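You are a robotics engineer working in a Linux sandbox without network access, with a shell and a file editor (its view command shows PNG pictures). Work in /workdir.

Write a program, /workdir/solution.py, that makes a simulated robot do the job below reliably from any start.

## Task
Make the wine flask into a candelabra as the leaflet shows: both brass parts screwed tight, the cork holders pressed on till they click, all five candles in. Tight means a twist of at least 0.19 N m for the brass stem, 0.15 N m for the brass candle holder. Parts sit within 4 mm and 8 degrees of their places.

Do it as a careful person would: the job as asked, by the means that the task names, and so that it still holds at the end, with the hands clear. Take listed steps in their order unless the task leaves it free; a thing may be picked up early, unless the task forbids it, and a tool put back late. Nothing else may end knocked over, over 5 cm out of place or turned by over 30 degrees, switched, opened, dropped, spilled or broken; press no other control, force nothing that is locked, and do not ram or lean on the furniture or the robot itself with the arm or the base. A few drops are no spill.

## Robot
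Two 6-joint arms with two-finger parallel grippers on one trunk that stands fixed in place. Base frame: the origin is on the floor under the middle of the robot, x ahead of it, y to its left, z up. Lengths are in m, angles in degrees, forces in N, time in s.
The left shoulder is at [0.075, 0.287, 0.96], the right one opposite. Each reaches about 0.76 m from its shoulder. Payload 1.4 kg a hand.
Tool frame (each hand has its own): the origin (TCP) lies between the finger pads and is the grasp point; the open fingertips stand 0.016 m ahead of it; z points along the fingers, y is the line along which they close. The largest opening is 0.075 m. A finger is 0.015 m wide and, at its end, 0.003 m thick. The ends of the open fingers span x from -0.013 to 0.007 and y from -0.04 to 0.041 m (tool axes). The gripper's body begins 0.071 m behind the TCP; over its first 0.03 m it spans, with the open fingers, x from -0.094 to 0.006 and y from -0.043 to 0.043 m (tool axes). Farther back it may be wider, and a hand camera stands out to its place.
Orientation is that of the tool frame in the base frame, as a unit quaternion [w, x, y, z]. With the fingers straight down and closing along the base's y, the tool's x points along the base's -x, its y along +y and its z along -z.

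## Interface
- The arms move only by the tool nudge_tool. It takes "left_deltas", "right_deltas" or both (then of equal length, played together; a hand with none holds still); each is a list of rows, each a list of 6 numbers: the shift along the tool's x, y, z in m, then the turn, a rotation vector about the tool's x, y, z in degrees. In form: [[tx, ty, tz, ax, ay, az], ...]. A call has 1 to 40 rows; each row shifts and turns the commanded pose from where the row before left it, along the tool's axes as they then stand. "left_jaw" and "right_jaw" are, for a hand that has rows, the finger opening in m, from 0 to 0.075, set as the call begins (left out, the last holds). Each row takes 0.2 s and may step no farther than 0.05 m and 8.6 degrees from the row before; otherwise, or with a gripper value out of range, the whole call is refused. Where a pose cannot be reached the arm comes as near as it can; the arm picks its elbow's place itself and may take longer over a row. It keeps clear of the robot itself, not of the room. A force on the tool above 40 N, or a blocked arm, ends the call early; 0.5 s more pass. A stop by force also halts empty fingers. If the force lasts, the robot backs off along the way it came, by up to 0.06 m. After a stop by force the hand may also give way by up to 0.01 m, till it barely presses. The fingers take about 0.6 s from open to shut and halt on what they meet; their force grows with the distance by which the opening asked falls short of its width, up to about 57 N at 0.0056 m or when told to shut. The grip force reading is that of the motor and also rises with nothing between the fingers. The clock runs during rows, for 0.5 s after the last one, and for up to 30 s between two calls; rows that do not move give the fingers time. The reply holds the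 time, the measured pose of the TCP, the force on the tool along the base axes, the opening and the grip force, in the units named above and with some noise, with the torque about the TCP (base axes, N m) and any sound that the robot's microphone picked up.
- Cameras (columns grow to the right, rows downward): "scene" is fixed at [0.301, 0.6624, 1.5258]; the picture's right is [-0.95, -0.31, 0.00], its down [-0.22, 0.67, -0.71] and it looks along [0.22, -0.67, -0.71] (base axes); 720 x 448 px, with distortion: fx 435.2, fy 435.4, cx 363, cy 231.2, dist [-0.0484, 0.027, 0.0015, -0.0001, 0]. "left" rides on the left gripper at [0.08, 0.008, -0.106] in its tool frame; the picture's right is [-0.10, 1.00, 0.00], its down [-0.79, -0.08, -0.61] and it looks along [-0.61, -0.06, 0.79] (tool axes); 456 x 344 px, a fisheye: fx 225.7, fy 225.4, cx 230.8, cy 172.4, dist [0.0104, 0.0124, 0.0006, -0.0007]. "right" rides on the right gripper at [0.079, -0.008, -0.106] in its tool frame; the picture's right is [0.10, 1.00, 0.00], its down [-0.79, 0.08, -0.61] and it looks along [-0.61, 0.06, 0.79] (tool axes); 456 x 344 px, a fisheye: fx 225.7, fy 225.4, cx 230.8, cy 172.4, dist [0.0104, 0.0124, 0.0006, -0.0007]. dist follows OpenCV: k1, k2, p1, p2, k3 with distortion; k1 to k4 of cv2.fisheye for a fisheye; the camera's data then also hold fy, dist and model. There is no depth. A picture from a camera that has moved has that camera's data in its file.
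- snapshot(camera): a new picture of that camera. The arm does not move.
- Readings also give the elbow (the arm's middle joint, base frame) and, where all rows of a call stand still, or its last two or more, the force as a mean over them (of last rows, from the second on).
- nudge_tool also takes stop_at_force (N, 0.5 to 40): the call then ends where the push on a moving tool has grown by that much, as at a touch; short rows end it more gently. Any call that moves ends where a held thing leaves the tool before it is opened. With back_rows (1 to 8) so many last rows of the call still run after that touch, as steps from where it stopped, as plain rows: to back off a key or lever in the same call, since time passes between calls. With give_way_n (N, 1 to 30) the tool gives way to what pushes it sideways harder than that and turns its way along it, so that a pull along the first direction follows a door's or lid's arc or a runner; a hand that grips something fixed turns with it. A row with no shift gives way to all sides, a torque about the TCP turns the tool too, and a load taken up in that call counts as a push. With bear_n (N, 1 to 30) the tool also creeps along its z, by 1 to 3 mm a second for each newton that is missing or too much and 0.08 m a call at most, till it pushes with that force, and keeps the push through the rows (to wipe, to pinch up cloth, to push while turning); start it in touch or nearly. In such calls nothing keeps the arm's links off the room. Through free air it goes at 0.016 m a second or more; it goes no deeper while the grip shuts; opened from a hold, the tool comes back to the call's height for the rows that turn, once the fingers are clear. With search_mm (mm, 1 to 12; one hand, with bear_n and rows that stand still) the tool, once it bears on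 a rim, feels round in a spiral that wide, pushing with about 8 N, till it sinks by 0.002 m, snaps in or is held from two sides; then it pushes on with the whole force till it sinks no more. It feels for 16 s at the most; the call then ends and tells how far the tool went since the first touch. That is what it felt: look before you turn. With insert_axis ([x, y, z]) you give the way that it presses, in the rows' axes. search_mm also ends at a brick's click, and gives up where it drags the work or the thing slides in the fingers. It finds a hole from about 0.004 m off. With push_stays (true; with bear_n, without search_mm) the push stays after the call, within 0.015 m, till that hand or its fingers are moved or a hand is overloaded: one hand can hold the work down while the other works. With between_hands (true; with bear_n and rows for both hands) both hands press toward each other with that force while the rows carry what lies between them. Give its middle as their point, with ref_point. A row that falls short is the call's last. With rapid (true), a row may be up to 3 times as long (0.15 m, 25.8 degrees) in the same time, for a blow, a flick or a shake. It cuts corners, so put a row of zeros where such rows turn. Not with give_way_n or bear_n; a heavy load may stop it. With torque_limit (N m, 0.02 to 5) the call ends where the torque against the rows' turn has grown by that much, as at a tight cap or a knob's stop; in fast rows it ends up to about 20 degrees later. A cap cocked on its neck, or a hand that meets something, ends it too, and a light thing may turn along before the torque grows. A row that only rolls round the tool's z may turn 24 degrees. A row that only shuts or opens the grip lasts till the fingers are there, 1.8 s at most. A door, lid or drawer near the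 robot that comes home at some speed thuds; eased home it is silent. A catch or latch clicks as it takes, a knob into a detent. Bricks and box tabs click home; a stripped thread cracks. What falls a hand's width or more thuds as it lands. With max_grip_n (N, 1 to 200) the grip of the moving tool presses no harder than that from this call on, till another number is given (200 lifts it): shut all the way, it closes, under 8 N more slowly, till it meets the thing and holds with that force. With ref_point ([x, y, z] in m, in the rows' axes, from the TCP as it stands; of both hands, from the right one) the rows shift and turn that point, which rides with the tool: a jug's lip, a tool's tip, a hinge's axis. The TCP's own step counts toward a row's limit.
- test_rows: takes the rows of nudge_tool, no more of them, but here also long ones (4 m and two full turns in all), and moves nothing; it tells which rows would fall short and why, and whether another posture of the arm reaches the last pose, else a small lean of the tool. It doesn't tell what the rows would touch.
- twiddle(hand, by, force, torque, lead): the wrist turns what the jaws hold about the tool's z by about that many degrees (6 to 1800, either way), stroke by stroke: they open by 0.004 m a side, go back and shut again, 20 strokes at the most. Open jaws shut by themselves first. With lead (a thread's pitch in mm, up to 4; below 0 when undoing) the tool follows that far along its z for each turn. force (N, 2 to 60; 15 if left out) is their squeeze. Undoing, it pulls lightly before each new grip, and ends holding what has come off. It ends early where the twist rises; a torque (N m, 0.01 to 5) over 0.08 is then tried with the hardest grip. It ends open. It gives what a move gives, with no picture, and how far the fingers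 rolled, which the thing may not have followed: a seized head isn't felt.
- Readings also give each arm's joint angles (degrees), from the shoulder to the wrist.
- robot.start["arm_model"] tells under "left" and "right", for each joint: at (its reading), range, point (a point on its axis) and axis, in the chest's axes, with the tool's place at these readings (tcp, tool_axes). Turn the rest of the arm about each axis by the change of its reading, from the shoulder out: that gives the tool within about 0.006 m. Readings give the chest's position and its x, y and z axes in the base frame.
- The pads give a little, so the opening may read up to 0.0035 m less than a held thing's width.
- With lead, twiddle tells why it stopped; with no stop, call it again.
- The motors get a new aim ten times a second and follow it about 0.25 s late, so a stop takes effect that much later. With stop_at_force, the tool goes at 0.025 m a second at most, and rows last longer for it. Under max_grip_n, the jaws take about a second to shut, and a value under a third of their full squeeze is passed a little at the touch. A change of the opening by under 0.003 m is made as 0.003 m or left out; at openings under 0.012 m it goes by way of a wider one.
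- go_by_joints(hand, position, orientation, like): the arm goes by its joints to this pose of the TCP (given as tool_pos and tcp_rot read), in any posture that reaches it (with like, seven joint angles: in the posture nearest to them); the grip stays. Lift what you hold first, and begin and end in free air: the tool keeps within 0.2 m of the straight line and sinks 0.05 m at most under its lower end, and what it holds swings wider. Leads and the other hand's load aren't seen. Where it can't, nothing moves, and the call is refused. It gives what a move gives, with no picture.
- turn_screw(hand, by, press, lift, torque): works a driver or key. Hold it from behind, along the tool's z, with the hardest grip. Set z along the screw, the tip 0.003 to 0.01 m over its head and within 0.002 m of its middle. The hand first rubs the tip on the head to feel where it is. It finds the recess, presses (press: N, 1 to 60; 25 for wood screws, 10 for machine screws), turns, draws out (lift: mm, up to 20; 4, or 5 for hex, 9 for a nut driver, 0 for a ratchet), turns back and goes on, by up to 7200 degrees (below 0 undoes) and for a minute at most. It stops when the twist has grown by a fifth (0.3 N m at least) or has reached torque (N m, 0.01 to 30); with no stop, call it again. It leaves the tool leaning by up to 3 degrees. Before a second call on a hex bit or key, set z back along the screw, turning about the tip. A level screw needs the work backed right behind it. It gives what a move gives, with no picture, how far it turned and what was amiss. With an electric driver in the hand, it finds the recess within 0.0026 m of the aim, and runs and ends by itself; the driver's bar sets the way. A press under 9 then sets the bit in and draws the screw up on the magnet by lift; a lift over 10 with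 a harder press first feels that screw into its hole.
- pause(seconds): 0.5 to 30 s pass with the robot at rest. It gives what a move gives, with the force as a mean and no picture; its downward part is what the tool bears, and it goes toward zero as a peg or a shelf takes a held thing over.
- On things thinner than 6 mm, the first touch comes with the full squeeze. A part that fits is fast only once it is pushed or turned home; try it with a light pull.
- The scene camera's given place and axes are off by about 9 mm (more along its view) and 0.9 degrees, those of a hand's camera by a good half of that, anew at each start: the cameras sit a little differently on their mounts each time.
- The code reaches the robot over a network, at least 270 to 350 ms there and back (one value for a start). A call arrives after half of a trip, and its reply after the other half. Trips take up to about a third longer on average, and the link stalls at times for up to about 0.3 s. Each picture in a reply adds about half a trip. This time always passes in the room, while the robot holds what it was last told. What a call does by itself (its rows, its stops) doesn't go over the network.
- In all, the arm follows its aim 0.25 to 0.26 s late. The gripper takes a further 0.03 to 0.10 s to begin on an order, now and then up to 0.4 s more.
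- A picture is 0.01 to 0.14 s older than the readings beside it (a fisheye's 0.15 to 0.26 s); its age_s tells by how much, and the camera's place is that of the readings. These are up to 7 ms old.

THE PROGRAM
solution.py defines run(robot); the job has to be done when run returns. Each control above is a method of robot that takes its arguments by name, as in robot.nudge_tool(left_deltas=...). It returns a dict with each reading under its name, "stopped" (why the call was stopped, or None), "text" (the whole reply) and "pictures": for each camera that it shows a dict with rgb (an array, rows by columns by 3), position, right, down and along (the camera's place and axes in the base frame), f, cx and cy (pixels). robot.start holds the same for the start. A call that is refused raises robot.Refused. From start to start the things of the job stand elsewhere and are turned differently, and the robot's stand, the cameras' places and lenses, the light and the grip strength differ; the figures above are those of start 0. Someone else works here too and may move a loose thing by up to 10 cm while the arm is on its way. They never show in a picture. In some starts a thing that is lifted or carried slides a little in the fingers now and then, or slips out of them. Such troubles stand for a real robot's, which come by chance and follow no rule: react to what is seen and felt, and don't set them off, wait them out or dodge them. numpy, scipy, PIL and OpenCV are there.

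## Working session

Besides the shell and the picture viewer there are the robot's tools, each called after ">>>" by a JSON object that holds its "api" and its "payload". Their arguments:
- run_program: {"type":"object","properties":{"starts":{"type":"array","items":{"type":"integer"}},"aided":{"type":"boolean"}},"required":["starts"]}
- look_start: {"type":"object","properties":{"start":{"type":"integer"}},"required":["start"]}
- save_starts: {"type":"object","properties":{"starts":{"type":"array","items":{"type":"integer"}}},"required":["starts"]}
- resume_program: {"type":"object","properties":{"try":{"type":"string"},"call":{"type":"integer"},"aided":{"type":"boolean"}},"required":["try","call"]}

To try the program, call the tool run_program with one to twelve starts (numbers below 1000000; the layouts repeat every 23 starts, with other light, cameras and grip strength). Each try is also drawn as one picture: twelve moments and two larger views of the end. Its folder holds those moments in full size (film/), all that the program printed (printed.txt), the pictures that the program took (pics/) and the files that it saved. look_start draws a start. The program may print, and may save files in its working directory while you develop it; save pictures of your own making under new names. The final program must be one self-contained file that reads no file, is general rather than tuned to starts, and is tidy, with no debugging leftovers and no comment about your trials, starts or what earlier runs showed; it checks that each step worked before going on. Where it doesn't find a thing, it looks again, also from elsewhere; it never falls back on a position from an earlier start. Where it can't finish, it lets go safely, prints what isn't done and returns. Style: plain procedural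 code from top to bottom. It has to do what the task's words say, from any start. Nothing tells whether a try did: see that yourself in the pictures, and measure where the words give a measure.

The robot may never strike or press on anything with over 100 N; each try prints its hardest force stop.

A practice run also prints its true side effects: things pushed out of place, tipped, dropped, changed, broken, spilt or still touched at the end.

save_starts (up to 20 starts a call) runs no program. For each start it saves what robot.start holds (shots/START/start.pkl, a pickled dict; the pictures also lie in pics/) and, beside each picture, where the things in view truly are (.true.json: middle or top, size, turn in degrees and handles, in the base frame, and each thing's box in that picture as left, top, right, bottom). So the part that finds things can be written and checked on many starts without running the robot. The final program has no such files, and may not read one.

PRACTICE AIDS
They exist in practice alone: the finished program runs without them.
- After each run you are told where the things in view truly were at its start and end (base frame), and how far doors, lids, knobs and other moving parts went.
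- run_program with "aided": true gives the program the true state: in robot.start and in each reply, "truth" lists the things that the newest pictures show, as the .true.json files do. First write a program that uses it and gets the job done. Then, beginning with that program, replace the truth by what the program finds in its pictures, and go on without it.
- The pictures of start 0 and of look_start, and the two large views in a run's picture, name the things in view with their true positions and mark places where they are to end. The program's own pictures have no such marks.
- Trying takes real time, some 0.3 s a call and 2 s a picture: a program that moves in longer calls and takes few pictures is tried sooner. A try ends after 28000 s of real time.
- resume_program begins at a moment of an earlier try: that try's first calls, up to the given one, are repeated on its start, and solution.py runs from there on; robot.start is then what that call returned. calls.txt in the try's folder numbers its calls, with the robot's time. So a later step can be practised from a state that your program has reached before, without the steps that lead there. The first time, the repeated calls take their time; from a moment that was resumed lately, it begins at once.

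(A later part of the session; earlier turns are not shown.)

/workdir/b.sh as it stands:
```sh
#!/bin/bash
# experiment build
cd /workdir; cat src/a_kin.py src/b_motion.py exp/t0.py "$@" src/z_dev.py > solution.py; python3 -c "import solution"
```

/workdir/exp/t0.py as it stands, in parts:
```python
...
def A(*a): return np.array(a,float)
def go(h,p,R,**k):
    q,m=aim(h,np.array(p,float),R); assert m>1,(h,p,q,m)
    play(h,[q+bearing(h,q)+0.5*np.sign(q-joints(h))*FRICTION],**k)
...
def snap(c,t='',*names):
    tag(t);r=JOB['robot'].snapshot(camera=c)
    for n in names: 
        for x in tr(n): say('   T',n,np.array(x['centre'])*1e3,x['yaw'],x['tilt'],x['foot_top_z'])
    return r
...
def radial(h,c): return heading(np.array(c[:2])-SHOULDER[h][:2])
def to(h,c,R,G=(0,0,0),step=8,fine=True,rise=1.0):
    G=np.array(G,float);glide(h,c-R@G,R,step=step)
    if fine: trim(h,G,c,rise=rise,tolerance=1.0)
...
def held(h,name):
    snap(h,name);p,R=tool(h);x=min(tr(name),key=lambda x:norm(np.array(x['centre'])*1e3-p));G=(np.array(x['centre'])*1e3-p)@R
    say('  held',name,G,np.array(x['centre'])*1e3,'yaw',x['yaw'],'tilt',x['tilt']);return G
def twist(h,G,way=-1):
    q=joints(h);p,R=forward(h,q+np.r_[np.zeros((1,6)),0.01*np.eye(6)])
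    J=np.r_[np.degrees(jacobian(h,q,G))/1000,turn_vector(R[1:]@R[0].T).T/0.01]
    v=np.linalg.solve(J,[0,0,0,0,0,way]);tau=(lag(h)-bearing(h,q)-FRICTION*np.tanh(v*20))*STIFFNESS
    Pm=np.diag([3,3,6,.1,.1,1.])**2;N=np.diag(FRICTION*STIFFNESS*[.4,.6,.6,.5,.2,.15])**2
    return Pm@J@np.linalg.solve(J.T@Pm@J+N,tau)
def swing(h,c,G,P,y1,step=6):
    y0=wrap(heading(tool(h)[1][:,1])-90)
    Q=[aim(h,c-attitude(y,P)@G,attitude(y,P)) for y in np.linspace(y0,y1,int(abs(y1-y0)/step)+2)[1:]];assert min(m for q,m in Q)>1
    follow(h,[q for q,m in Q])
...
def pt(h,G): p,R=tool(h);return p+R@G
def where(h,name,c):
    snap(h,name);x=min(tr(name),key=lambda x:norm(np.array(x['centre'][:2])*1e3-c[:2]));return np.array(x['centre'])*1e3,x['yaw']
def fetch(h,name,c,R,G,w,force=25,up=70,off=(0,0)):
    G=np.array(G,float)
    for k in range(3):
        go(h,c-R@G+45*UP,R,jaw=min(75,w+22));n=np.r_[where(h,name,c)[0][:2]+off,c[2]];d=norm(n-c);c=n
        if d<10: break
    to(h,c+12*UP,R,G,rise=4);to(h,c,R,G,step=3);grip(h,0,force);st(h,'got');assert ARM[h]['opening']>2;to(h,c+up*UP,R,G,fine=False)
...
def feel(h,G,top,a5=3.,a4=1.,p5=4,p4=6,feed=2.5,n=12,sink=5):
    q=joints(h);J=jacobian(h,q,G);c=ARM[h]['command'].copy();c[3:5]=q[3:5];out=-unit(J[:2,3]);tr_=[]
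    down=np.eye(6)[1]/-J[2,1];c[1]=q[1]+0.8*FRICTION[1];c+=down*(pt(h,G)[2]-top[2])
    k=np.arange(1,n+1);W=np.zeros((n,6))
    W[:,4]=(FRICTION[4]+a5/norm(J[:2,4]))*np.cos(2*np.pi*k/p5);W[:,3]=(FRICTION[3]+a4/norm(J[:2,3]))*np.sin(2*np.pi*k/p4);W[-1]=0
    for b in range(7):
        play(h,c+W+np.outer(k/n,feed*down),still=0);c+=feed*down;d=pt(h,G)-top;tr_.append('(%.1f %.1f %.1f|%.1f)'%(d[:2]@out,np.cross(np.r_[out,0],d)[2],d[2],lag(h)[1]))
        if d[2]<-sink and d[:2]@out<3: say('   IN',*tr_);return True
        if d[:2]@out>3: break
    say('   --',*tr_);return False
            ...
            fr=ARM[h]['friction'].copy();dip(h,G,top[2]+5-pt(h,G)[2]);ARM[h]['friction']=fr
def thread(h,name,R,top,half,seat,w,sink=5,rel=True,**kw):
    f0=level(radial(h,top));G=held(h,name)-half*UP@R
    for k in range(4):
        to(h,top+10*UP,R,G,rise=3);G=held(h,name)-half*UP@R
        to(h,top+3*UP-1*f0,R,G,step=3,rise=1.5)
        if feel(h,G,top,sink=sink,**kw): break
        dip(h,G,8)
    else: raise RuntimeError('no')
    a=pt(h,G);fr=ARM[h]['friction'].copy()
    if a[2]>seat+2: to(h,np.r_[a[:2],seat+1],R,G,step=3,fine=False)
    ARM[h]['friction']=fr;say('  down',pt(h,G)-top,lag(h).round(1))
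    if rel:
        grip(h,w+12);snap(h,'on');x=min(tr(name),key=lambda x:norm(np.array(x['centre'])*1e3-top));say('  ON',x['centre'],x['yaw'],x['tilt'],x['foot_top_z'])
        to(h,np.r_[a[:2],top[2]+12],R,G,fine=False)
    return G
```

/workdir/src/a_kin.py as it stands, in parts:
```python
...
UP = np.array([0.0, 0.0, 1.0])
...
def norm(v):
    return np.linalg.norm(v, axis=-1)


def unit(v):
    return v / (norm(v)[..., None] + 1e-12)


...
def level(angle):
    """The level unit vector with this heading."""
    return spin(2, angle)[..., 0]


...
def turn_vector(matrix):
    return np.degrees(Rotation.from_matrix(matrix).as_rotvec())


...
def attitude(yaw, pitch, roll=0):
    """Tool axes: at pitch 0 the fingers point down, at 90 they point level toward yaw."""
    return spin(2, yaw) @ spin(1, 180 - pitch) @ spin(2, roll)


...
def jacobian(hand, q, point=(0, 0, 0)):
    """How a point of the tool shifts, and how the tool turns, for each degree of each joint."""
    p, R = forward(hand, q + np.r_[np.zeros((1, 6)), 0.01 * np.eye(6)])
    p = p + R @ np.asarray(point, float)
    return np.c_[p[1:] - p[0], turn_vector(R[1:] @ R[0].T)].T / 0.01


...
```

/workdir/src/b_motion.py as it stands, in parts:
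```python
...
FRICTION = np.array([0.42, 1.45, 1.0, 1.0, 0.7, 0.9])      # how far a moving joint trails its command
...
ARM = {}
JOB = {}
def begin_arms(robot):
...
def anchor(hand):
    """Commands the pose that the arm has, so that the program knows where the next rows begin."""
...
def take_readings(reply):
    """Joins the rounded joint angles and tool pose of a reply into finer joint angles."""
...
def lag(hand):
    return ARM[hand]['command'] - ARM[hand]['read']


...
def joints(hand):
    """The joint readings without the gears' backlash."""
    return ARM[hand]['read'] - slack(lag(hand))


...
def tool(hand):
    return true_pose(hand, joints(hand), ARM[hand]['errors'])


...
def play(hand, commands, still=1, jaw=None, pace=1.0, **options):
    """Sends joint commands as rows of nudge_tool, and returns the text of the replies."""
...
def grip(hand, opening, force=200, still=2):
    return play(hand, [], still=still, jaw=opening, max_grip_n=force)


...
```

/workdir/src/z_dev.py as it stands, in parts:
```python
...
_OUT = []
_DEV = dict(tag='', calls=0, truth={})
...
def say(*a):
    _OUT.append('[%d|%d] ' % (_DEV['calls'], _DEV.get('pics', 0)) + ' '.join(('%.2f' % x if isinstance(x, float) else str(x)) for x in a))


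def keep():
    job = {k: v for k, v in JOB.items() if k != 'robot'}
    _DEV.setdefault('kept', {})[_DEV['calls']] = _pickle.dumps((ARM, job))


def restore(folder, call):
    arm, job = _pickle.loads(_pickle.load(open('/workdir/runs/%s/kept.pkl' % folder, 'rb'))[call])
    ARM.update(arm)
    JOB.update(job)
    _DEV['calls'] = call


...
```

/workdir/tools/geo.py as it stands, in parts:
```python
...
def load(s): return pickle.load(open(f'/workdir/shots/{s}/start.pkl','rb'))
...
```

```bash
cd /workdir && cat runs/019_start0/say.txt && ./py tools/sheet.py 19 all 0.62 6
```

```text
[234|0] [407.63  -0.79 946.12] [ 0.43 -1.46  0.76 -1.08  0.69  0.52]
[236|1]    T pan [408.  -1. 951.] -170.00 0 [0.946, 0.956]
[246|2] got l [647.9 149.8 772.4] pitch 40.3 yaw -14.2 ytilt -0.1 lag [ 0.1  0.5  0.3 -0.2 -0.6 -0.3] op 4.40 56.90
[248|3]   held dark [ 7.49 82.8  20.34] [669. 231. 809.] yaw 75.00 tilt 2
[265|5] got l [470.3 265.  758.8] pitch 35.3 yaw -13.3 ytilt 0.3 lag [-0.5  1.1  0.2 -1.2 -0.9  0.8] op 17.10 56.80
[269|6]   held dark [-17.72   0.89  24.16] [ 412.   -1. 1034.] yaw -89.00 tilt 1
[275|7]   held dark [-18.1    1.7   23.93] [ 410.   -1. 1029.] yaw -89.00 tilt 1
[286|7]    -- (-3.1 -0.5 -0.2|1.5) (-3.0 -1.6 -0.1|1.7) (-2.8 -1.7 -0.1|2.0) (-2.5 -1.9 -0.3|2.2) (-2.0 -3.1 -0.4|2.4) (-1.7 -2.4 -0.5|2.7) (-1.6 -3.6 -0.6|3.0)
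[293|8]   held dark [-18.29   1.61  23.64] [ 409.    0. 1028.] yaw -90.00 tilt 1
[305|8]    -- (1.8 0.5 -0.1|1.5) (2.0 0.3 -0.2|1.8) (2.2 0.1 -0.2|2.1) (2.3 -0.0 -0.3|2.3) (3.1 -0.6 -0.4|2.4)
[314|9]   held dark [-18.09   2.4   24.11] [ 411.   -1. 1028.] yaw -90.00 tilt 1
[328|9]    IN (-0.2 2.6 -0.5|1.4) (-0.1 2.3 -0.5|1.7) (0.3 2.2 -0.6|2.0) (0.4 1.7 -0.5|2.3) (0.6 1.9 -0.6|2.6) (0.6 1.2 -0.9|2.9) (-0.0 -0.4 -22.1|1.3)
[329|9]   down [  0.95  -0.31 -49.82] [-0.7 -1.2  0.5  0.1 -2.2 -1.3]
[331|10]   ON [0.408, -0.001, 0.969] -90.00 0 [0.956, 0.982]
[345|13] got l [447.9 322.9 758.7] pitch 35.2 yaw -12.7 ytilt -0.0 lag [-0.1  1.9 -0.5  1.  -1.   0.2] op 17.00 57.10
[349|14]   held pale [-20.07   1.82  24.78] [ 405.   -7. 1032.] yaw -1.00 tilt 1
[353|15]   held pale [-20.58   2.01  25.75] [ 409.    0. 1029.] yaw 1.00 tilt 1
[359|15]    IN (-3.8 -0.7 -6.2|0.8)
[360|15]   down [-0.72  2.32 -8.09] [-1.   1.8  3.2 -2.5 -2.3 -1. ]
[362|16]   ON [0.397, 0.001, 1.004] 16.00 55 [0.914, 1.093]
[377|18] got l [396.9 209.4 758.4] pitch 36.0 yaw -15.1 ytilt 0.1 lag [-0.1  1.8 -0.5 -0.5 -0.4 -0.4] op 23.20 37.80
[381|19]   held bead [5.02 1.05 7.88] [ 402.   -6. 1034.] yaw 25.00 tilt 1
[389|20]   held bead [6.82 2.47 8.76] [ 408.    3. 1027.] yaw 28.00 tilt 2
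[393|20]    IN (-1.9 0.5 -0.3|1.4) (-1.0 0.8 -5.6|1.0)
[394|20] TEXT ['heard: thud']
[394|20]   down [ -0.04   1.35 -36.02] [-0.8 -1.2  1.3 -1.6 -1.2 -0.9]
[396|21]   ON [0.408, 0.0, 0.982] 26.00 0 [0.97, 0.994]
[407|23] got l [519.  201.9 760.7] pitch 36.7 yaw -11.9 ytilt -0.1 lag [-0.2  0.7 -0.5 -0.6 -0.4 -0.3] op 42.80 33.70
[411|24]   held dish [ 9.99  1.63 17.42] [ 404.   -6. 1025.] yaw 74.00 tilt 2
[415|25]   held dish [ 8.84  2.86 17.76] [ 411.    0. 1020.] yaw 76.00 tilt 2
[426|25]    IN (-2.2 0.8 0.3|1.5) (-1.5 0.7 0.4|1.8) (-1.4 0.9 -0.0|2.1) (-0.7 0.4 -6.8|1.6)
[427|25]   down [  0.5    1.21 -10.2 ] [-0.8 -1.4  1.3 -1.7 -1.7 -1.3]
[429|26]   ON [0.408, 0.0, 0.999] 75.00 0 [0.994, 1.003]
[431|27] real 304.79 cpu 1.29
27
```

View /workdir/v/a.png

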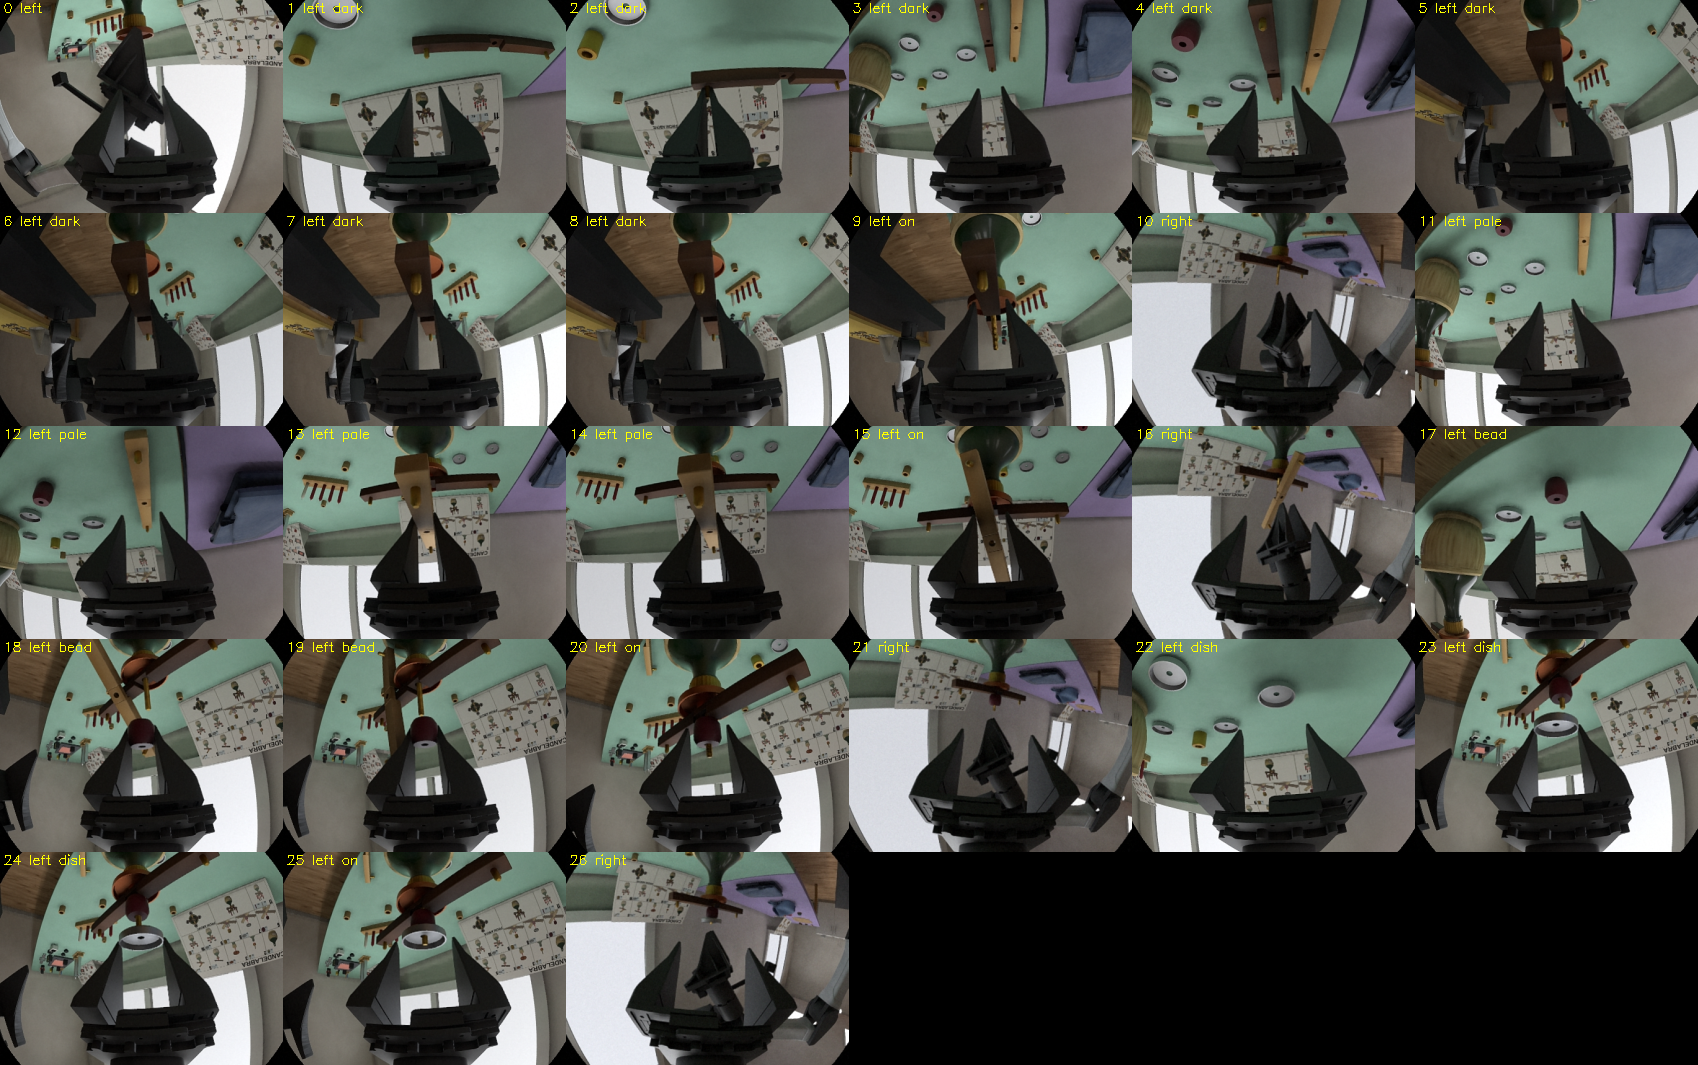

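```bash
cd /workdir && grep -n "search_mm" exp/*.py | cut -c1-200; cat >> exp/t0.py <<'EOF'
def feel2(h,G,top,a5=3.,bias=1.2,feed=1.2,knock=0.0,n=12,sink=3,start=-2.5):
    q=joints(h);J=jacobian(h,q,G)[:3];c=ARM[h]['command'].copy();tr_=[]
    side=J[:,4]-J[:,3]*J[2,4]/J[2,3];out=np.cross(unit(side),UP);out*=-np.sign(out@J[:,3])
    k=np.arange(1,n+1);W=np.zeros((n,6))
    W[:,4]=(FRICTION[4]+a5/norm(side))*np.sin(2*np.pi*k/4);W[:,3]=-a5/norm(side)*np.sin(2*np.pi*k/4)*J[2,4]/J[2,3]
    W[:,1]=-knock*(1-k%2)
    c[4]=q[4];c[3]=q[3]+(top[2]-pt(h,G)[2])/J[2,3]+FRICTION[3]+bias
    c[1]=q[1]+1.0*FRICTION[1];down=np.eye(6)[1]/-J[2,1]
    for b in range(22):
        q2=joints(h)[1]
        play(h,c+W+np.outer(k/n,feed*down),still=0);c+=feed*down;d=pt(h,G)-top
        tr_.append('(%.1f %.1f %.1f|%.1f %.1f %.1f)'%(d@out,d@unit(side),d[2],c[1]-joints(h)[1],lag(h)[3],(joints(h)[1]-q2)*-J[2,1]))
        c[3]=joints(h)[3]+FRICTION[3]+bias
        if d[2]<-sink: say('   IN',*tr_);return True
        if d@out>3: break
    say('   --',*tr_);return False
def trials2(h,G,R,top,plans,offs=((0,0),(0,1.5))):
    f0=level(radial(h,top));s0=np.cross(UP,f0)
    for kw in plans:
        say(kw)
        for r,l in offs:
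            to(h,top+3*UP+r*f0+l*s0,R,G,step=3,rise=1.5);a=pt(h,G)-top
            feel2(h,G,top,**kw);_OUT[-1]+=' from %.1f %.1f %.1f'%(a@f0,a@s0,a[2])
            fr=ARM[h]['friction'].copy();to(h,np.r_[pt(h,G)[:2],top[2]+8],R,G,step=3,fine=False);ARM[h]['friction']=fr
EOF
cat > exp/t6.py <<'EOF'
def run(robot):
    begin_arms(robot);restore('019_start0',410);_DEV['calls']+=2;anchor('left')
    h='left';top=A(409,-.3,1006);R=attitude(-41,35)
    G=held(h,'dish')-4.5*UP@R;to(h,top+10*UP,R,G,rise=3);G=held(h,'dish')-4.5*UP@R
    for kw in (dict(),dict(knock=1.0),dict(knock=2.0,bias=0.7)):
        trials2(h,G,R,top,[kw]);held(h,'dish')
EOF
python3 -c "
import pickle;print(pickle.load(open('runs/019_start0/kept.pkl','rb')).keys())"; ./b.sh exp/t6.py
```

```text
dict_keys([257, 268, 333, 348, 364, 380, 398, 410, 431])
```

>>> {"api": "resume_program", "payload": {"try": "019_start0", "call": 410, "aided": true}}

```text
start 0: the program ran to its end; ended at 1050 s after 93 calls; force stops 0; side effects: wc dish4 is still touched; picture: runs/020_start0/film.png
truly, at the start (base frame, m): copper drip pan middle [0.374, -0.107, 0.745], turned -138.0 degrees; wooden bead middle [0.416, 0.035, 0.752], turned 34.0 degrees; dark arm middle [0.676, 0.232, 0.753], turned 75.0 degrees; pale arm middle [0.478, 0.315, 0.753], turned -13.0 degrees; tin drip dish middle [0.434, 0.115, 0.744], turned -112.0 degrees; red candle middle [0.588, -0.328, 0.787], turned -126.0 degrees; tin drip dish middle [0.565, 0.098, 0.744], turned -101.0 degrees; red candle middle [0.567, -0.357, 0.787], turned -126.0 degrees; tin drip dish middle [0.507, -0.015, 0.744], turned 17.0 degrees; red candle middle [0.545, -0.386, 0.787], turned -126.0 degrees; tin drip dish middle [0.522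, 0.201, 0.744], turned 104.0 degrees; red candle middle [0.524, -0.415, 0.787], turned -126.0 degrees; tin drip dish middle [0.46, -0.09, 0.744], turned 11.0 degrees; white candle middle [0.503, -0.444, 0.787], turned -126.0 degrees; brass stem middle [0.401, -0.23, 0.758], turned -12.0 degrees; brass candle holder middle [0.571, 0.027, 0.754], turned -132.0 degrees
truly, at the end (base frame, m): copper drip pan middle [0.408, -0.001, 0.951], turned -170.0 degrees; wooden bead middle [0.409, 0.0, 0.982], turned 26.0 degrees; dark arm middle [0.409, -0.001, 0.969], turned -89.0 degrees; pale arm middle [0.053, -0.183, 0.059], turned -148.0 degrees; tin drip dish middle [0.434, 0.115, 0.744], turned -112.0 degrees; red candle middle [0.588, -0.328, 0.787], turned -126.0 degrees; tin drip dish middle [0.565, 0.098, 0.744], turned -101.0 degrees; red candle middle [0.567, -0.357, 0.787], turned -126.0 degrees; tin drip dish middle [0.507, -0.015, 0.744], turned 17.0 degrees; red candle middle [0.545, -0.386, 0.787], turned -126.0 degrees; tin drip dish middle [0.412, -0.001, 1.014], turned 65.0 degrees; red candle middle [0.524, -0.415, 0.787], turned -126.0 degrees; tin drip dish middle [0.433, -0.076, 0.744], turned 26.0 degrees; white candle middle [0.503, -0.444, 0.787], turned -126.0 degrees; brass stem middle [0.409, 0.0, 0.965], turned 27.0 degrees; brass candle holder middle [0.571, 0.027, 0.754], turned -132.0 degrees
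```

```bash
cd /workdir && cat runs/020_start0/say.txt
```

```text
[414|1]   held dish [ 7.67  0.57 18.31] [ 406.   -7. 1027.] yaw 70.00 tilt 2
[418|2]   held dish [ 7.38  0.5  17.39] [ 409.    0. 1022.] yaw 71.00 tilt 1
[418|2] {}
[441|2]    IN (-5.8 -0.3 0.6|1.6 2.5 0.3) (-5.8 -0.9 0.6|1.7 2.1 0.2) (-5.9 -0.8 0.5|1.9 2.2 -0.2) (-5.9 -1.0 0.4|2.0 2.1 0.0) (-5.8 -1.1 0.4|2.2 2.1 0.1) (-5.8 -0.1 0.3|2.3 2.1 0.1) (-5.9 -1.4 0.3|2.5 2.1 0.0) (-5.8 -1.2 0.2|2.6 2.2 -0.0) (-5.6 -0.6 0.1|2.8 2.2 0.2) (-5.3 0.2 -0.2|2.9 2.2 0.2) (-5.1 -0.2 -0.3|3.0 2.2 -0.0) (-4.9 0.2 -0.3|3.2 2.2 -0.0) (-3.9 -0.2 -0.8|3.4 2.6 -0.2) (-3.5 -0.7 -0.8|3.6 2.3 -0.3) (-2.9 -0.1 -0.9|3.7 2.2 0.4) (-2.6 -0.6 -0.9|3.8 2.2 0.2) (-2.3 0.1 -1.2|4.0 2.3 -0.1) (-1.4 -0.1 -1.4|4.0 2.3 0.6) (0.7 0.4 -14.3|3.2 3.4 7.9) from 0.9 -0.2 3.6
[463|2]    IN (-3.0 0.1 -1.5|1.5 2.3 0.5) (-2.9 0.7 -1.6|1.7 2.2 -0.1) (-2.9 0.4 -1.6|1.9 2.2 -0.2) (-2.8 0.9 -1.7|2.0 2.2 0.1) (-2.7 1.6 -1.8|2.2 2.1 0.1) (-2.6 1.5 -1.8|2.3 2.1 0.3) (-2.5 1.4 -1.9|2.4 2.2 0.0) (-2.3 1.2 -1.9|2.6 2.2 0.2) (-2.2 1.5 -2.1|2.7 2.2 -0.1) (-2.0 1.4 -2.1|2.9 2.2 -0.0) (-1.7 1.6 -2.2|3.0 2.2 0.3) (-1.2 1.0 -2.3|3.1 2.2 0.6) (-0.6 0.8 -2.4|3.2 2.3 0.5) (2.5 -0.2 -13.2|1.9 2.8 11.0) from -2.0 2.1 0.5
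[465|3]   held dish [ 7.2   0.46 15.63] [ 410.   -1. 1007.] yaw 66.00 tilt 2
[465|3] {'knock': 1.0}
[473|3]    IN (3.1 -0.6 -3.2|1.6 1.4 0.1) from 1.1 -0.1 -3.4
[482|3]    -- (8.0 0.2 0.8|1.6 3.1 0.2) from 0.8 1.4 -2.4
[484|4]   held dish [ 7.62  1.32 14.56] [ 416.   -4. 1011.] yaw 66.00 tilt 1
[484|4] {'knock': 2.0, 'bias': 0.7}
[492|4]    IN (3.2 -0.9 -6.8|1.6 0.5 0.1) from 1.0 0.5 -5.2
[501|4]    IN (3.4 0.4 -6.0|1.6 1.0 -0.0) from 1.1 0.4 -4.3
[503|5]   held dish [ 7.92  0.99 15.57] [ 412.   -1. 1014.] yaw 65.00 tilt 1
[503|5] real 351.45 cpu 0.90
```

```bash
cd /workdir && cat > exp/t6.py <<'EOF'
def run(robot):
    begin_arms(robot);restore('019_start0',410);_DEV['calls']+=2;anchor('left')
    h='left';top=A(409,-.3,1006);R=attitude(-41,35)
    f0=level(radial(h,top));s0=np.cross(UP,f0)
    G=held(h,'dish')-4.5*UP@R
    for (r,l),F in zip(((2,0),(0,2),(-2,0),(0,-2),(1.5,1.5),(-1.5,-1.5)),(2,2,2,4,4,4)):
        to(h,top+10*UP,R,G,rise=3);G=held(h,'dish')-4.5*UP@R
        to(h,top+2*UP+r*f0+l*s0,R,G,step=3,rise=1.5);a=pt(h,G)-top
        rep=robot.nudge_tool(left_deltas=[[0]*6]*3,bear_n=F,search_mm=4,insert_axis=(-UP@tool(h)[1]).tolist())
        take_readings(rep);ARM[h]['command']=ARM[h]['read'].copy();b=pt(h,G)-top
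        say(F,'from %.1f %.1f %.1f to %.1f %.1f %.1f'%(a@f0,a@s0,a[2],b@f0,b@s0,b[2]),rep['t'],rep['stopped'],rep['left_force'])
        snap(h,'','stem');held(h,'dish')
        fr=ARM[h]['friction'].copy();to(h,np.r_[pt(h,G)[:2],top[2]+30],R,G,step=3,fine=False);ARM[h]['friction']=fr;say(pt(h,G)-top,lag(h));anchor(h)
EOF
./b.sh exp/t6.py
```

```text
(no output)
```

>>> {"api": "resume_program", "payload": {"try": "019_start0", "call": 410, "aided": true}}

```text
start 0: the program ran to its end; ended at 1038 s after 85 calls; force stops 0; side effects: wc dish4 is still touched; picture: runs/021_start0/film.png
truly, at the start (base frame, m): copper drip pan middle [0.374, -0.107, 0.745], turned -138.0 degrees; wooden bead middle [0.416, 0.035, 0.752], turned 34.0 degrees; dark arm middle [0.676, 0.232, 0.753], turned 75.0 degrees; pale arm middle [0.478, 0.315, 0.753], turned -13.0 degrees; tin drip dish middle [0.434, 0.115, 0.744], turned -112.0 degrees; red candle middle [0.588, -0.328, 0.787], turned -126.0 degrees; tin drip dish middle [0.565, 0.098, 0.744], turned -101.0 degrees; red candle middle [0.567, -0.357, 0.787], turned -126.0 degrees; tin drip dish middle [0.507, -0.015, 0.744], turned 17.0 degrees; red candle middle [0.545, -0.386, 0.787], turned -126.0 degrees; tin drip dish middle [0.522, 0.201, 0.744], turned 104.0 degrees; red candle middle [0.524, -0.415, 0.787], turned -126.0 degrees; tin drip dish middle [0.46, -0.09, 0.744], turned 11.0 degrees; white candle middle [0.503, -0.444, 0.787], turned -126.0 degrees; brass stem middle [0.401, -0.23, 0.758], turned -12.0 degrees; brass candle holder middle [0.571, 0.027, 0.754], turned -132.0 degrees
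truly, at the end (base frame, m): copper drip pan middle [0.409, 0.0, 0.951], turned -169.0 degrees; wooden bead middle [0.408, 0.0, 0.982], turned 28.0 degrees; dark arm middle [0.409, 0.0, 0.969], turned -88.0 degrees; pale arm middle [0.053, -0.183, 0.059], turned -148.0 degrees; tin drip dish middle [0.434, 0.115, 0.744], turned -112.0 degrees; red candle middle [0.588, -0.328, 0.787], turned -126.0 degrees; tin drip dish middle [0.565, 0.098, 0.744], turned -101.0 degrees; red candle middle [0.567, -0.357, 0.787], turned -126.0 degrees; tin drip dish middle [0.507, -0.015, 0.744], turned 17.0 degrees; red candle middle [0.545, -0.386, 0.787], turned -126.0 degrees; tin drip dish middle [0.415, -0.004, 1.034], turned 58.0 degrees; red candle middle [0.524, -0.415, 0.787], turned -126.0 degrees; tin drip dish middle [0.433, -0.076, 0.744], turned 26.0 degrees; white candle middle [0.503, -0.444, 0.787], turned -126.0 degrees; brass stem middle [0.409, 0.0, 0.965], turned 26.0 degrees; brass candle holder middle [0.571, 0.027, 0.754], turned -132.0 degrees
```

```bash
cd /workdir && cat runs/021_start0/say.txt
```

```text
[414|1]   held dish [ 7.13 -0.17 18.7 ] [ 406.   -8. 1027.] yaw 74.00 tilt 1
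[417|2]   held dish [ 7.03 -0.19 17.82] [ 408.    0. 1024.] yaw 75.00 tilt 1
[425|2] TEXT ['the left tool went since the first touch: [0.0053, -0.0048, -0.0092]', 'stopped in row 3 (left hand): it sank and bears again, or is held from two sides; the commanded pose is now the measured one']
[425|2] 2 from 1.2 -0.5 0.4 to 15.3 0.5 -8.8 860.50 stopped in row 3 (left hand): it sank and bears again, or is held from two sides; the commanded pose is now the measured one [0.8, -0.1, 0.4]
[426|3]    T stem [409.   0. 965.] 27.00 0 [0.924, 1.006]
[427|4]   held dish [ 7.95  0.71 16.62] [ 420.   -8. 1002.] yaw 62.00 tilt 40
[428|4] [10.83 -7.47 24.8 ] [-0.49  0.9  -0.75  0.56 -0.88 -0.67]
[433|5]   held dish [ 7.61  0.95 18.21] [ 409.    0. 1020.] yaw 60.00 tilt 46
[435|5] TEXT ['the left tool went since the first touch: [0.0022, 0.0032, -0.0008]']
[435|5] 2 from 0.1 1.2 3.4 to 5.2 6.1 -5.1 895.70 None [-4.0, -3.7, 4.1]
[436|6]    T stem [410.   2. 966.] 27.00 1 [0.924, 1.007]
[437|7]   held dish [ 6.79 -2.2  15.78] [ 414.    0. 1008.] yaw 55.00 tilt 41
[438|7] [18.55 27.47 10.28] [ 2.    0.1  -1.88 -0.33 -3.07  2.25]
[444|8]   held dish [ 7.38  1.03 17.02] [ 408.    0. 1019.] yaw 59.00 tilt 47
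[452|8] TEXT ['the left tool went since the first touch: [0.0015, -0.0013, -0.0054]']
[452|8] 2 from 0.2 0.4 3.2 to 3.8 -2.4 -4.8 939.80 None [4.3, -0.1, 10.0]
[453|9]    T stem [409.   0. 965.] 26.00 0 [0.924, 1.006]
[454|10]   held dish [ 6.33  3.45 16.22] [ 412.   -3. 1007.] yaw 60.00 tilt 43
[455|10] [-0.11 -4.28 -2.63] [-0.71 -0.06 -4.7   2.97 -1.26 -0.05]
[461|11]   held dish [ 7.4   0.13 17.03] [ 408.   -1. 1018.] yaw 59.00 tilt 45
[463|11] TEXT ['the left tool went since the first touch: [0.0129, -0.015, -0.0194]', 'stopped in row 3 (left hand): it sank and bears again, or is held from two sides; the commanded pose is now the measured one']
[463|11] 4 from -0.2 -1.6 3.4 to 26.2 -4.7 -23.2 973.90 stopped in row 3 (left hand): it sank and bears again, or is held from two sides; the commanded pose is now the measured one [-0.5, -0.2, -0.5]
[464|12]    T stem [409.   0. 965.] 26.00 0 [0.924, 1.006]
[465|13]   held dish [ 6.96  1.21 15.01] [425. -19. 989.] yaw 60.00 tilt 44
[466|13] [ 14.26 -19.18  23.42] [-0.56  1.32 -1.46  0.73 -0.88 -0.76]
[469|14]   held dish [ 6.35  0.6  16.65] [ 409.    0. 1019.] yaw 57.00 tilt 53
[477|14] TEXT ['the left tool went since the first touch: [0.0003, -0.0034, -0.006]', 'stopped in row 3 (left hand): it sank and bears again, or is held from two sides; the commanded pose is now the measured one']
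[477|14] 4 from 2.7 2.2 3.0 to 7.3 -1.4 -4.5 1006.90 stopped in row 3 (left hand): it sank and bears again, or is held from two sides; the commanded pose is now the measured one [1.1, 0.8, 0.6]
[478|15]    T stem [409.   0. 965.] 26.00 0 [0.924, 1.006]
[479|16]   held dish [ 5.94  1.7  15.65] [ 414.   -5. 1007.] yaw 59.00 tilt 49
[480|16] [ 3.17 -5.01 23.48] [-0.01  1.42 -1.76  1.32 -0.66 -0.68]
[483|17]   held dish [ 6.67  0.63 15.95] [ 408.    0. 1020.] yaw 58.00 tilt 51
[491|17] TEXT ['the left tool went since the first touch: [0.004, -0.0009, -0.0062]', 'stopped in row 3 (left hand): it sank and bears again, or is held from two sides; the commanded pose is now the measured one']
[491|17] 4 from 1.1 -2.4 3.5 to 6.0 0.5 -3.7 1031.70 stopped in row 3 (left hand): it sank and bears again, or is held from two sides; the commanded pose is now the measured one [-1.2, 0.0, -0.5]
[492|18]    T stem [409.   0. 965.] 26.00 0 [0.924, 1.006]
[493|19]   held dish [ 6.25  0.66 16.06] [ 414.   -4. 1007.] yaw 59.00 tilt 48
[494|19] [ 5.51 -3.11 23.47] [-0.41  0.67 -0.52  0.33 -0.82 -0.69]
[495|19] real 334.84 cpu 0.81
```

```bash
cd /workdir && cat exp/t3.py | head -40; python3 - <<'EOF'
import re
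s=open('/workdir/exp/t0.py').read()
s=s.replace("    for k in range(4):\n        to(h,top+10*UP,R,G,rise=3)","    for k in range(7):\n        to(h,top+10*UP,R,G,rise=3)")
s=s.replace("def thread(h,name,R,top,half,seat,w,sink=5,rel=True,**kw):","def thread(h,name,R,top,half,seat,w,sink=4,rel=True,**kw):")
s=s.replace("for b in range(7):\n        play(h,c+W+np.outer(k/n,feed*down),still=0);c+=feed*down;d=pt(h,G)-top;tr_.append","for b in range(6):\n        play(h,c+W+np.outer(k/n,feed*down),still=0);c+=feed*down;d=pt(h,G)-top;tr_.append")
open('/workdir/exp/t0.py','w').write(s)
EOF
cat > exp/t6.py <<'EOF'
def run(robot):
    begin_arms(robot);restore('019_start0',348);_DEV['calls']+=2;anchor('left');anchor('right')
    h='left';top=A(409,-.3,1006);P=35;R=attitude(0,P)
    thread(h,'pale',R,top,6.2,963,18);snap('right');keep()
    for name,c,half,w,seat,g in (('bead',A(400,209,753),12,26,970,6),('dish',A(522,201,749.5),4.5,44,994,11)):
        go(h,[400,200,1045],attitude(-30,P));G=A(0,0,g)
        fetch(h,name,c,attitude(radial(h,c),P),G,w,200,up=120)
        go(h,[400,200,1045],attitude(-30,P));R=attitude(-41,P);go(h,top+40*UP,R);keep()
        thread(h,name,R,top,half,seat,w);snap('right');keep()
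    go(h,[400,200,1045],attitude(-30,P));go(h,[520,200,900],attitude(-30,P));c=A(571,27,760);G=A(0,0,8)
    fetch(h,'holder',c,attitude(-60,30),G,28,200,up=100)
    go(h,[560,200,900],attitude(-30,P));go(h,[450,200,1045],attitude(-30,P));R=attitude(-41,30);go(h,top+50*UP,R);keep()
    G=thread(h,'holder',R,top,14,1003,28,sink=2,rel=False);keep();held(h,'holder');snap('right')
    c=pt(h,G);G=A(0,0,8)
    for k in range(12):
        c=np.r_[top[:2],pt(h,G)[2]-0.7]
        swing(h,c,G,30,-81);say('twist',twist(h,G),lag(h));held(h,'holder');snap('right','','pale')
        tight=abs(lag(h)[5])>3
        grip(h,42);z=where(h,'holder',top)[0][2];c[2]=z+6
        if tight: break
        swing(h,c,G,30,-1);to(h,c,attitude(-1,30),G);grip(h,0)
    to(h,c+40*UP,tool(h)[1],G,fine=False);snap('right','','holder');keep()
EOF
./b.sh exp/t6.py
```

```text
def run(robot):
    setup(robot,'012_start0',162)
    h='right';P=30
    G=A(-1,0,6);c=A(406.7,-1,941)
    for k,ys in enumerate(((56,36,26,16,10,5,0,-5),(80,75,70,65,60,55,50,45,40,35))):
        swing(h,c,G,P,86);trim(h,G,c)
        grip(h,0,200);ARM[h]['load']=-15-15*k
        for y in ys:
            swing(h,c,G,P,y,3);snap('left');x=tr('stem')[0];p,R=tool(h)
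            say(y,'%.1f'%wrap(heading(R[:,1])-90),'stem',x['centre'],x['yaw'],x['tilt'],p.round(1),'lag',lag(h).round(1),'tw',twist(h,G)[5],ARM[h]['opening'])
        ARM[h]['load']=0;play(h,[joints(h)],pace=.2)
        grip(h,50);snap('left','','stem');keep()
```

>>> {"api": "resume_program", "payload": {"try": "019_start0", "call": 348, "aided": true}}

```text
start 0: the program ran to its end; ended at 1108 s after 205 calls; force stops 0; side effects: wc centre is still touched; picture: runs/022_start0/film.png
truly, at the start (base frame, m): copper drip pan middle [0.374, -0.107, 0.745], turned -138.0 degrees; wooden bead middle [0.416, 0.035, 0.752], turned 34.0 degrees; dark arm middle [0.676, 0.232, 0.753], turned 75.0 degrees; pale arm middle [0.478, 0.315, 0.753], turned -13.0 degrees; tin drip dish middle [0.434, 0.115, 0.744], turned -112.0 degrees; red candle middle [0.588, -0.328, 0.787], turned -126.0 degrees; tin drip dish middle [0.565, 0.098, 0.744], turned -101.0 degrees; red candle middle [0.567, -0.357, 0.787], turned -126.0 degrees; tin drip dish middle [0.507, -0.015, 0.744], turned 17.0 degrees; red candle middle [0.545, -0.386, 0.787], turned -126.0 degrees; tin drip dish middle [0.522, 0.201, 0.744], turned 104.0 degrees; red candle middle [0.524, -0.415, 0.787], turned -126.0 degrees; tin drip dish middle [0.46, -0.09, 0.744], turned 11.0 degrees; white candle middle [0.503, -0.444, 0.787], turned -126.0 degrees; brass stem middle [0.401, -0.23, 0.758], turned -12.0 degrees; brass candle holder middle [0.571, 0.027, 0.754], turned -132.0 degrees
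truly, at the end (base frame, m): copper drip pan middle [0.408, 0.0, 0.951], turned -170.0 degrees; wooden bead middle [0.409, -0.001, 0.982], turned -44.0 degrees; dark arm middle [0.408, 0.0, 0.969], turned -90.0 degrees; pale arm middle [0.408, 0.0, 0.969], turned 0.0 degrees; tin drip dish middle [0.434, 0.115, 0.744], turned -112.0 degrees; red candle middle [0.588, -0.328, 0.787], turned -126.0 degrees; tin drip dish middle [0.565, 0.098, 0.744], turned -101.0 degrees; red candle middle [0.567, -0.357, 0.787], turned -126.0 degrees; tin drip dish middle [0.507, -0.015, 0.744], turned 17.0 degrees; red candle middle [0.545, -0.386, 0.787], turned -126.0 degrees; tin drip dish middle [0.409, 0.001, 0.999], turned -24.0 degrees; red candle middle [0.524, -0.415, 0.787], turned -126.0 degrees; tin drip dish middle [0.433, -0.076, 0.744], turned 26.0 degrees; white candle middle [0.503, -0.444, 0.787], turned -126.0 degrees; brass stem middle [0.409, 0.0, 0.965], turned 26.0 degrees; brass candle holder middle [0.409, 0.0, 1.015], turned -148.0 degrees
    raise LinAlgError('Last 2 dimensions of the array must be square')
numpy.linalg.LinAlgError: Last 2 dimensions of the array must be square
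```

```bash
cd /workdir && cat runs/022_start0/say.txt
```

```text
[353|1]   held pale [-19.3    0.41  24.81] [ 405.   -6. 1032.] yaw -1.00 tilt 1
[361|2]   held pale [-19.13  -1.08  24.46] [ 409.   -1. 1019.] yaw 0.00 tilt 1
[366|2]    IN (-0.1 -2.4 -3.7|1.0) (-0.3 -2.5 -6.8|0.9)
[367|2]   down [ -1.37  -0.82 -36.18] [ 0.4 -1.3  1.5 -1.5  0.5  0.9]
[369|3]   ON [0.408, -0.001, 0.974] 0.00 12 [0.959, 0.989]
[388|5] got l [397.  210.  757.7] pitch 35.8 yaw -15.0 ytilt 0.1 lag [-0.2  0.9 -0.5  1.6 -0.2 -0.2] op 23.10 56.80
[392|6]   held bead [4.17 1.7  7.79] [ 408.   -4. 1035.] yaw 26.00 tilt 1
[398|7]   held bead [3.96 0.94 8.18] [ 408.   -1. 1026.] yaw 27.00 tilt 1
[407|7]    IN (-0.2 -0.5 -3.9|0.9) (-0.3 -0.3 -7.1|0.9)
[408|7]   down [ -0.06   0.08 -29.13] [-0.2 -1.3  1.3 -1.3 -0.5 -0.8]
[410|8]   ON [0.408, 0.0, 0.989] 27.00 4 [0.976, 1.002]
[421|10] got l [516.3 201.7 758.8] pitch 35.2 yaw -12.0 ytilt 0.7 lag [ 0.2  0.4 -0.6  1.1  0.7 -0.2] op 42.60 56.80
[425|11]   held dish [ 6.04  2.3  17.53] [ 409.   -7. 1026.] yaw 74.00 tilt 1
[433|12]   held dish [ 5.36 -0.1  17.61] [ 406.   -2. 1018.] yaw 75.00 tilt 1
[435|12]    IN (-1.0 -0.6 -4.5|1.4)
[436|12]   down [-1.17  0.43 -4.8 ] [ 0.5 -1.4  1.7 -1.8  0.5  0.9]
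[438|13]   ON [0.409, 0.0, 1.005] 75.00 4 [0.999, 1.012]
[451|15] got l [569.   30.4 766.3] pitch 30.2 yaw -60.0 ytilt 0.6 lag [-0.2 -1.7 -0.2 -0.4  0.6  0.2] op 25.60 56.60
[456|16]   held holder [ 3.05  1.34 15.66] [ 408.   -8. 1036.] yaw -111.00 tilt 1
[462|17]   held holder [ 1.92  1.47 15.64] [ 410.   -1. 1030.] yaw -110.00 tilt 1
[469|17]    -- (-2.5 -1.1 -0.1|1.7) (-2.5 -1.0 -0.2|2.0) (-2.2 -1.2 -0.3|2.2) (-2.2 -1.1 -0.4|2.5) (-1.7 -0.6 -0.5|2.8) (-1.6 -0.8 -0.6|3.1)
[478|18]   held holder [ 1.94  1.4  15.95] [ 409.    0. 1032.] yaw -109.00 tilt 2
[487|18]    -- (-1.5 -2.3 -0.2|1.4) (-1.4 -2.0 -0.4|1.7) (-1.4 -3.0 -0.5|2.1) (-1.4 -3.5 -0.6|2.4) (-1.2 -2.4 -0.7|2.6) (-1.0 -2.2 -0.8|2.9)
[495|19]   held holder [ 1.99  0.57 15.41] [ 408.    0. 1029.] yaw -109.00 tilt 0
[508|19]    -- (-3.1 -0.5 -0.2|1.6) (-3.1 -0.4 -0.3|1.9) (-3.0 -0.7 -0.4|2.2) (-2.8 -0.5 -0.4|2.6) (-2.7 -0.5 -0.5|2.8) (-2.6 -0.5 -0.6|3.0)
[517|20]   held holder [ 1.41  1.81 16.23] [ 409.    1. 1029.] yaw -109.00 tilt 1
[530|20]    -- (-0.8 -1.4 -0.0|1.4) (-1.6 -2.2 -0.7|1.7) (-1.5 -1.9 -0.8|2.0) (-1.4 -2.0 -0.8|2.3) (-1.3 -2.0 -0.9|2.6) (-1.1 -2.6 -0.9|2.8)
[537|21]   held holder [ 1.71  1.21 15.34] [ 408.    0. 1028.] yaw -109.00 tilt 0
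[550|21]    IN (-2.1 -1.3 -0.0|1.5) (-2.0 -1.0 -0.1|1.8) (-1.9 -1.3 -0.2|2.1) (-1.7 -1.2 -0.3|2.4) (-1.7 -1.4 -0.4|2.7) (-0.3 -0.4 -5.4|2.3)
[550|21]   down [-0.51 -0.1  -5.45] [-0.3  2.3  0.2 -0.4 -0.2 -0.3]
[551|22]   held holder [ 1.58  1.9  14.9 ] [ 409.    0. 1015.] yaw -109.00 tilt 0
[553|23] Traceback (most recent call last):
  File "solution.py", line 503, in run
    _run(proxy)
    ~~~~^^^^^^^
  File "solution.py", line 441, in run
    swing(h,c,G,30,-81);say('twist',twist(h,G),lag(h));held(h,'holder');snap('right','','pale')
                                    ~~~~~^^^^^
  File "solution.py", line 334, in twist
    v=np.linalg.solve(J,[0,0,0,0,0,way]);tau=(lag(h)-bearing(h,q)-FRICTION*np.tanh(v*20))*STIFFNESS
    _assert_stacked_square(a)
    ~~~~~~~~~~~~~~~~~~~~~~^^^
    raise LinAlgError('Last 2 dimensions of the array must be square')
numpy.linalg.LinAlgError: Last 2 dimensions of the array must be square

[553|23] real 625.63 cpu 1.43
```

```bash
cd /workdir && python3 - <<'EOF'
s=open('/workdir/exp/t0.py').read()
s=s.replace("J=np.r_[np.degrees(jacobian(h,q,G))/1000,turn_vector(R[1:]@R[0].T).T/0.01]","J=jacobian(h,q,G);J[:3]*=0.0573")
open('/workdir/exp/t0.py','w').write(s)
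EOF
cat > exp/t6.py <<'EOF'
def run(robot):
    JOB['robot']=robot;restore('022_start0',550)
    h='left';top=A(409,-.3,1006);P=35
    G=A(1.6,1,9);c=pt(h,G)
    for k in range(12):
        c=np.r_[top[:2],pt(h,G)[2]-0.3]
        swing(h,c,G,30,-81);say('twist',twist(h,G),lag(h));held(h,'holder');snap('right','','pale')
        tight=abs(lag(h)[5])>3
        grip(h,42);z=where(h,'holder',top)[0][2];c[2]=z+6;keep()
        if tight: break
        swing(h,c,G,30,-1);to(h,c,attitude(-1,30),G);grip(h,0)
    to(h,c+40*UP,tool(h)[1],G,fine=False);snap('right','','holder');keep()
EOF
./b.sh exp/t6.py
```

```text
(no output)
```

>>> {"api": "resume_program", "payload": {"try": "022_start0", "call": 550, "aided": true}}

```text
start 0: the program ran to its end; ended at 1351 s after 144 calls; force stops 0; side effects: wc centre is still touched; picture: runs/023_start0/film.png
truly, at the start (base frame, m): copper drip pan middle [0.374, -0.107, 0.745], turned -138.0 degrees; wooden bead middle [0.416, 0.035, 0.752], turned 34.0 degrees; dark arm middle [0.676, 0.232, 0.753], turned 75.0 degrees; pale arm middle [0.478, 0.315, 0.753], turned -13.0 degrees; tin drip dish middle [0.434, 0.115, 0.744], turned -112.0 degrees; red candle middle [0.588, -0.328, 0.787], turned -126.0 degrees; tin drip dish middle [0.565, 0.098, 0.744], turned -101.0 degrees; red candle middle [0.567, -0.357, 0.787], turned -126.0 degrees; tin drip dish middle [0.507, -0.015, 0.744], turned 17.0 degrees; red candle middle [0.545, -0.386, 0.787], turned -126.0 degrees; tin drip dish middle [0.522, 0.201, 0.744], turned 104.0 degrees; red candle middle [0.524, -0.415, 0.787], turned -126.0 degrees; tin drip dish middle [0.46, -0.09, 0.744], turned 11.0 degrees; white candle middle [0.503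, -0.444, 0.787], turned -126.0 degrees; brass stem middle [0.401, -0.23, 0.758], turned -12.0 degrees; brass candle holder middle [0.571, 0.027, 0.754], turned -132.0 degrees
truly, at the end (base frame, m): copper drip pan middle [0.406, -0.006, 0.953], turned -167.0 degrees; wooden bead middle [0.407, -0.008, 0.984], turned -39.0 degrees; dark arm middle [0.406, -0.007, 0.971], turned -87.0 degrees; pale arm middle [0.406, -0.007, 0.971], turned 3.0 degrees; tin drip dish middle [0.434, 0.115, 0.744], turned -112.0 degrees; red candle middle [0.588, -0.328, 0.787], turned -126.0 degrees; tin drip dish middle [0.565, 0.098, 0.744], turned -101.0 degrees; red candle middle [0.567, -0.357, 0.787], turned -126.0 degrees; tin drip dish middle [0.507, -0.015, 0.744], turned 17.0 degrees; red candle middle [0.545, -0.386, 0.787], turned -126.0 degrees; tin drip dish middle [0.406, -0.008, 1.0], turned -9.0 degrees; red candle middle [0.524, -0.415, 0.787], turned -126.0 degrees; tin drip dish middle [0.433, -0.076, 0.744], turned 26.0 degrees; brass stem middle [0.407, -0.006, 0.967], turned 29.0 degrees; brass candle holder middle [0.407, -0.008, 1.014], turned -70.0 degrees; cork candle holder middle [0.728, -0.118, 0.754], turned 88.0 degrees
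```

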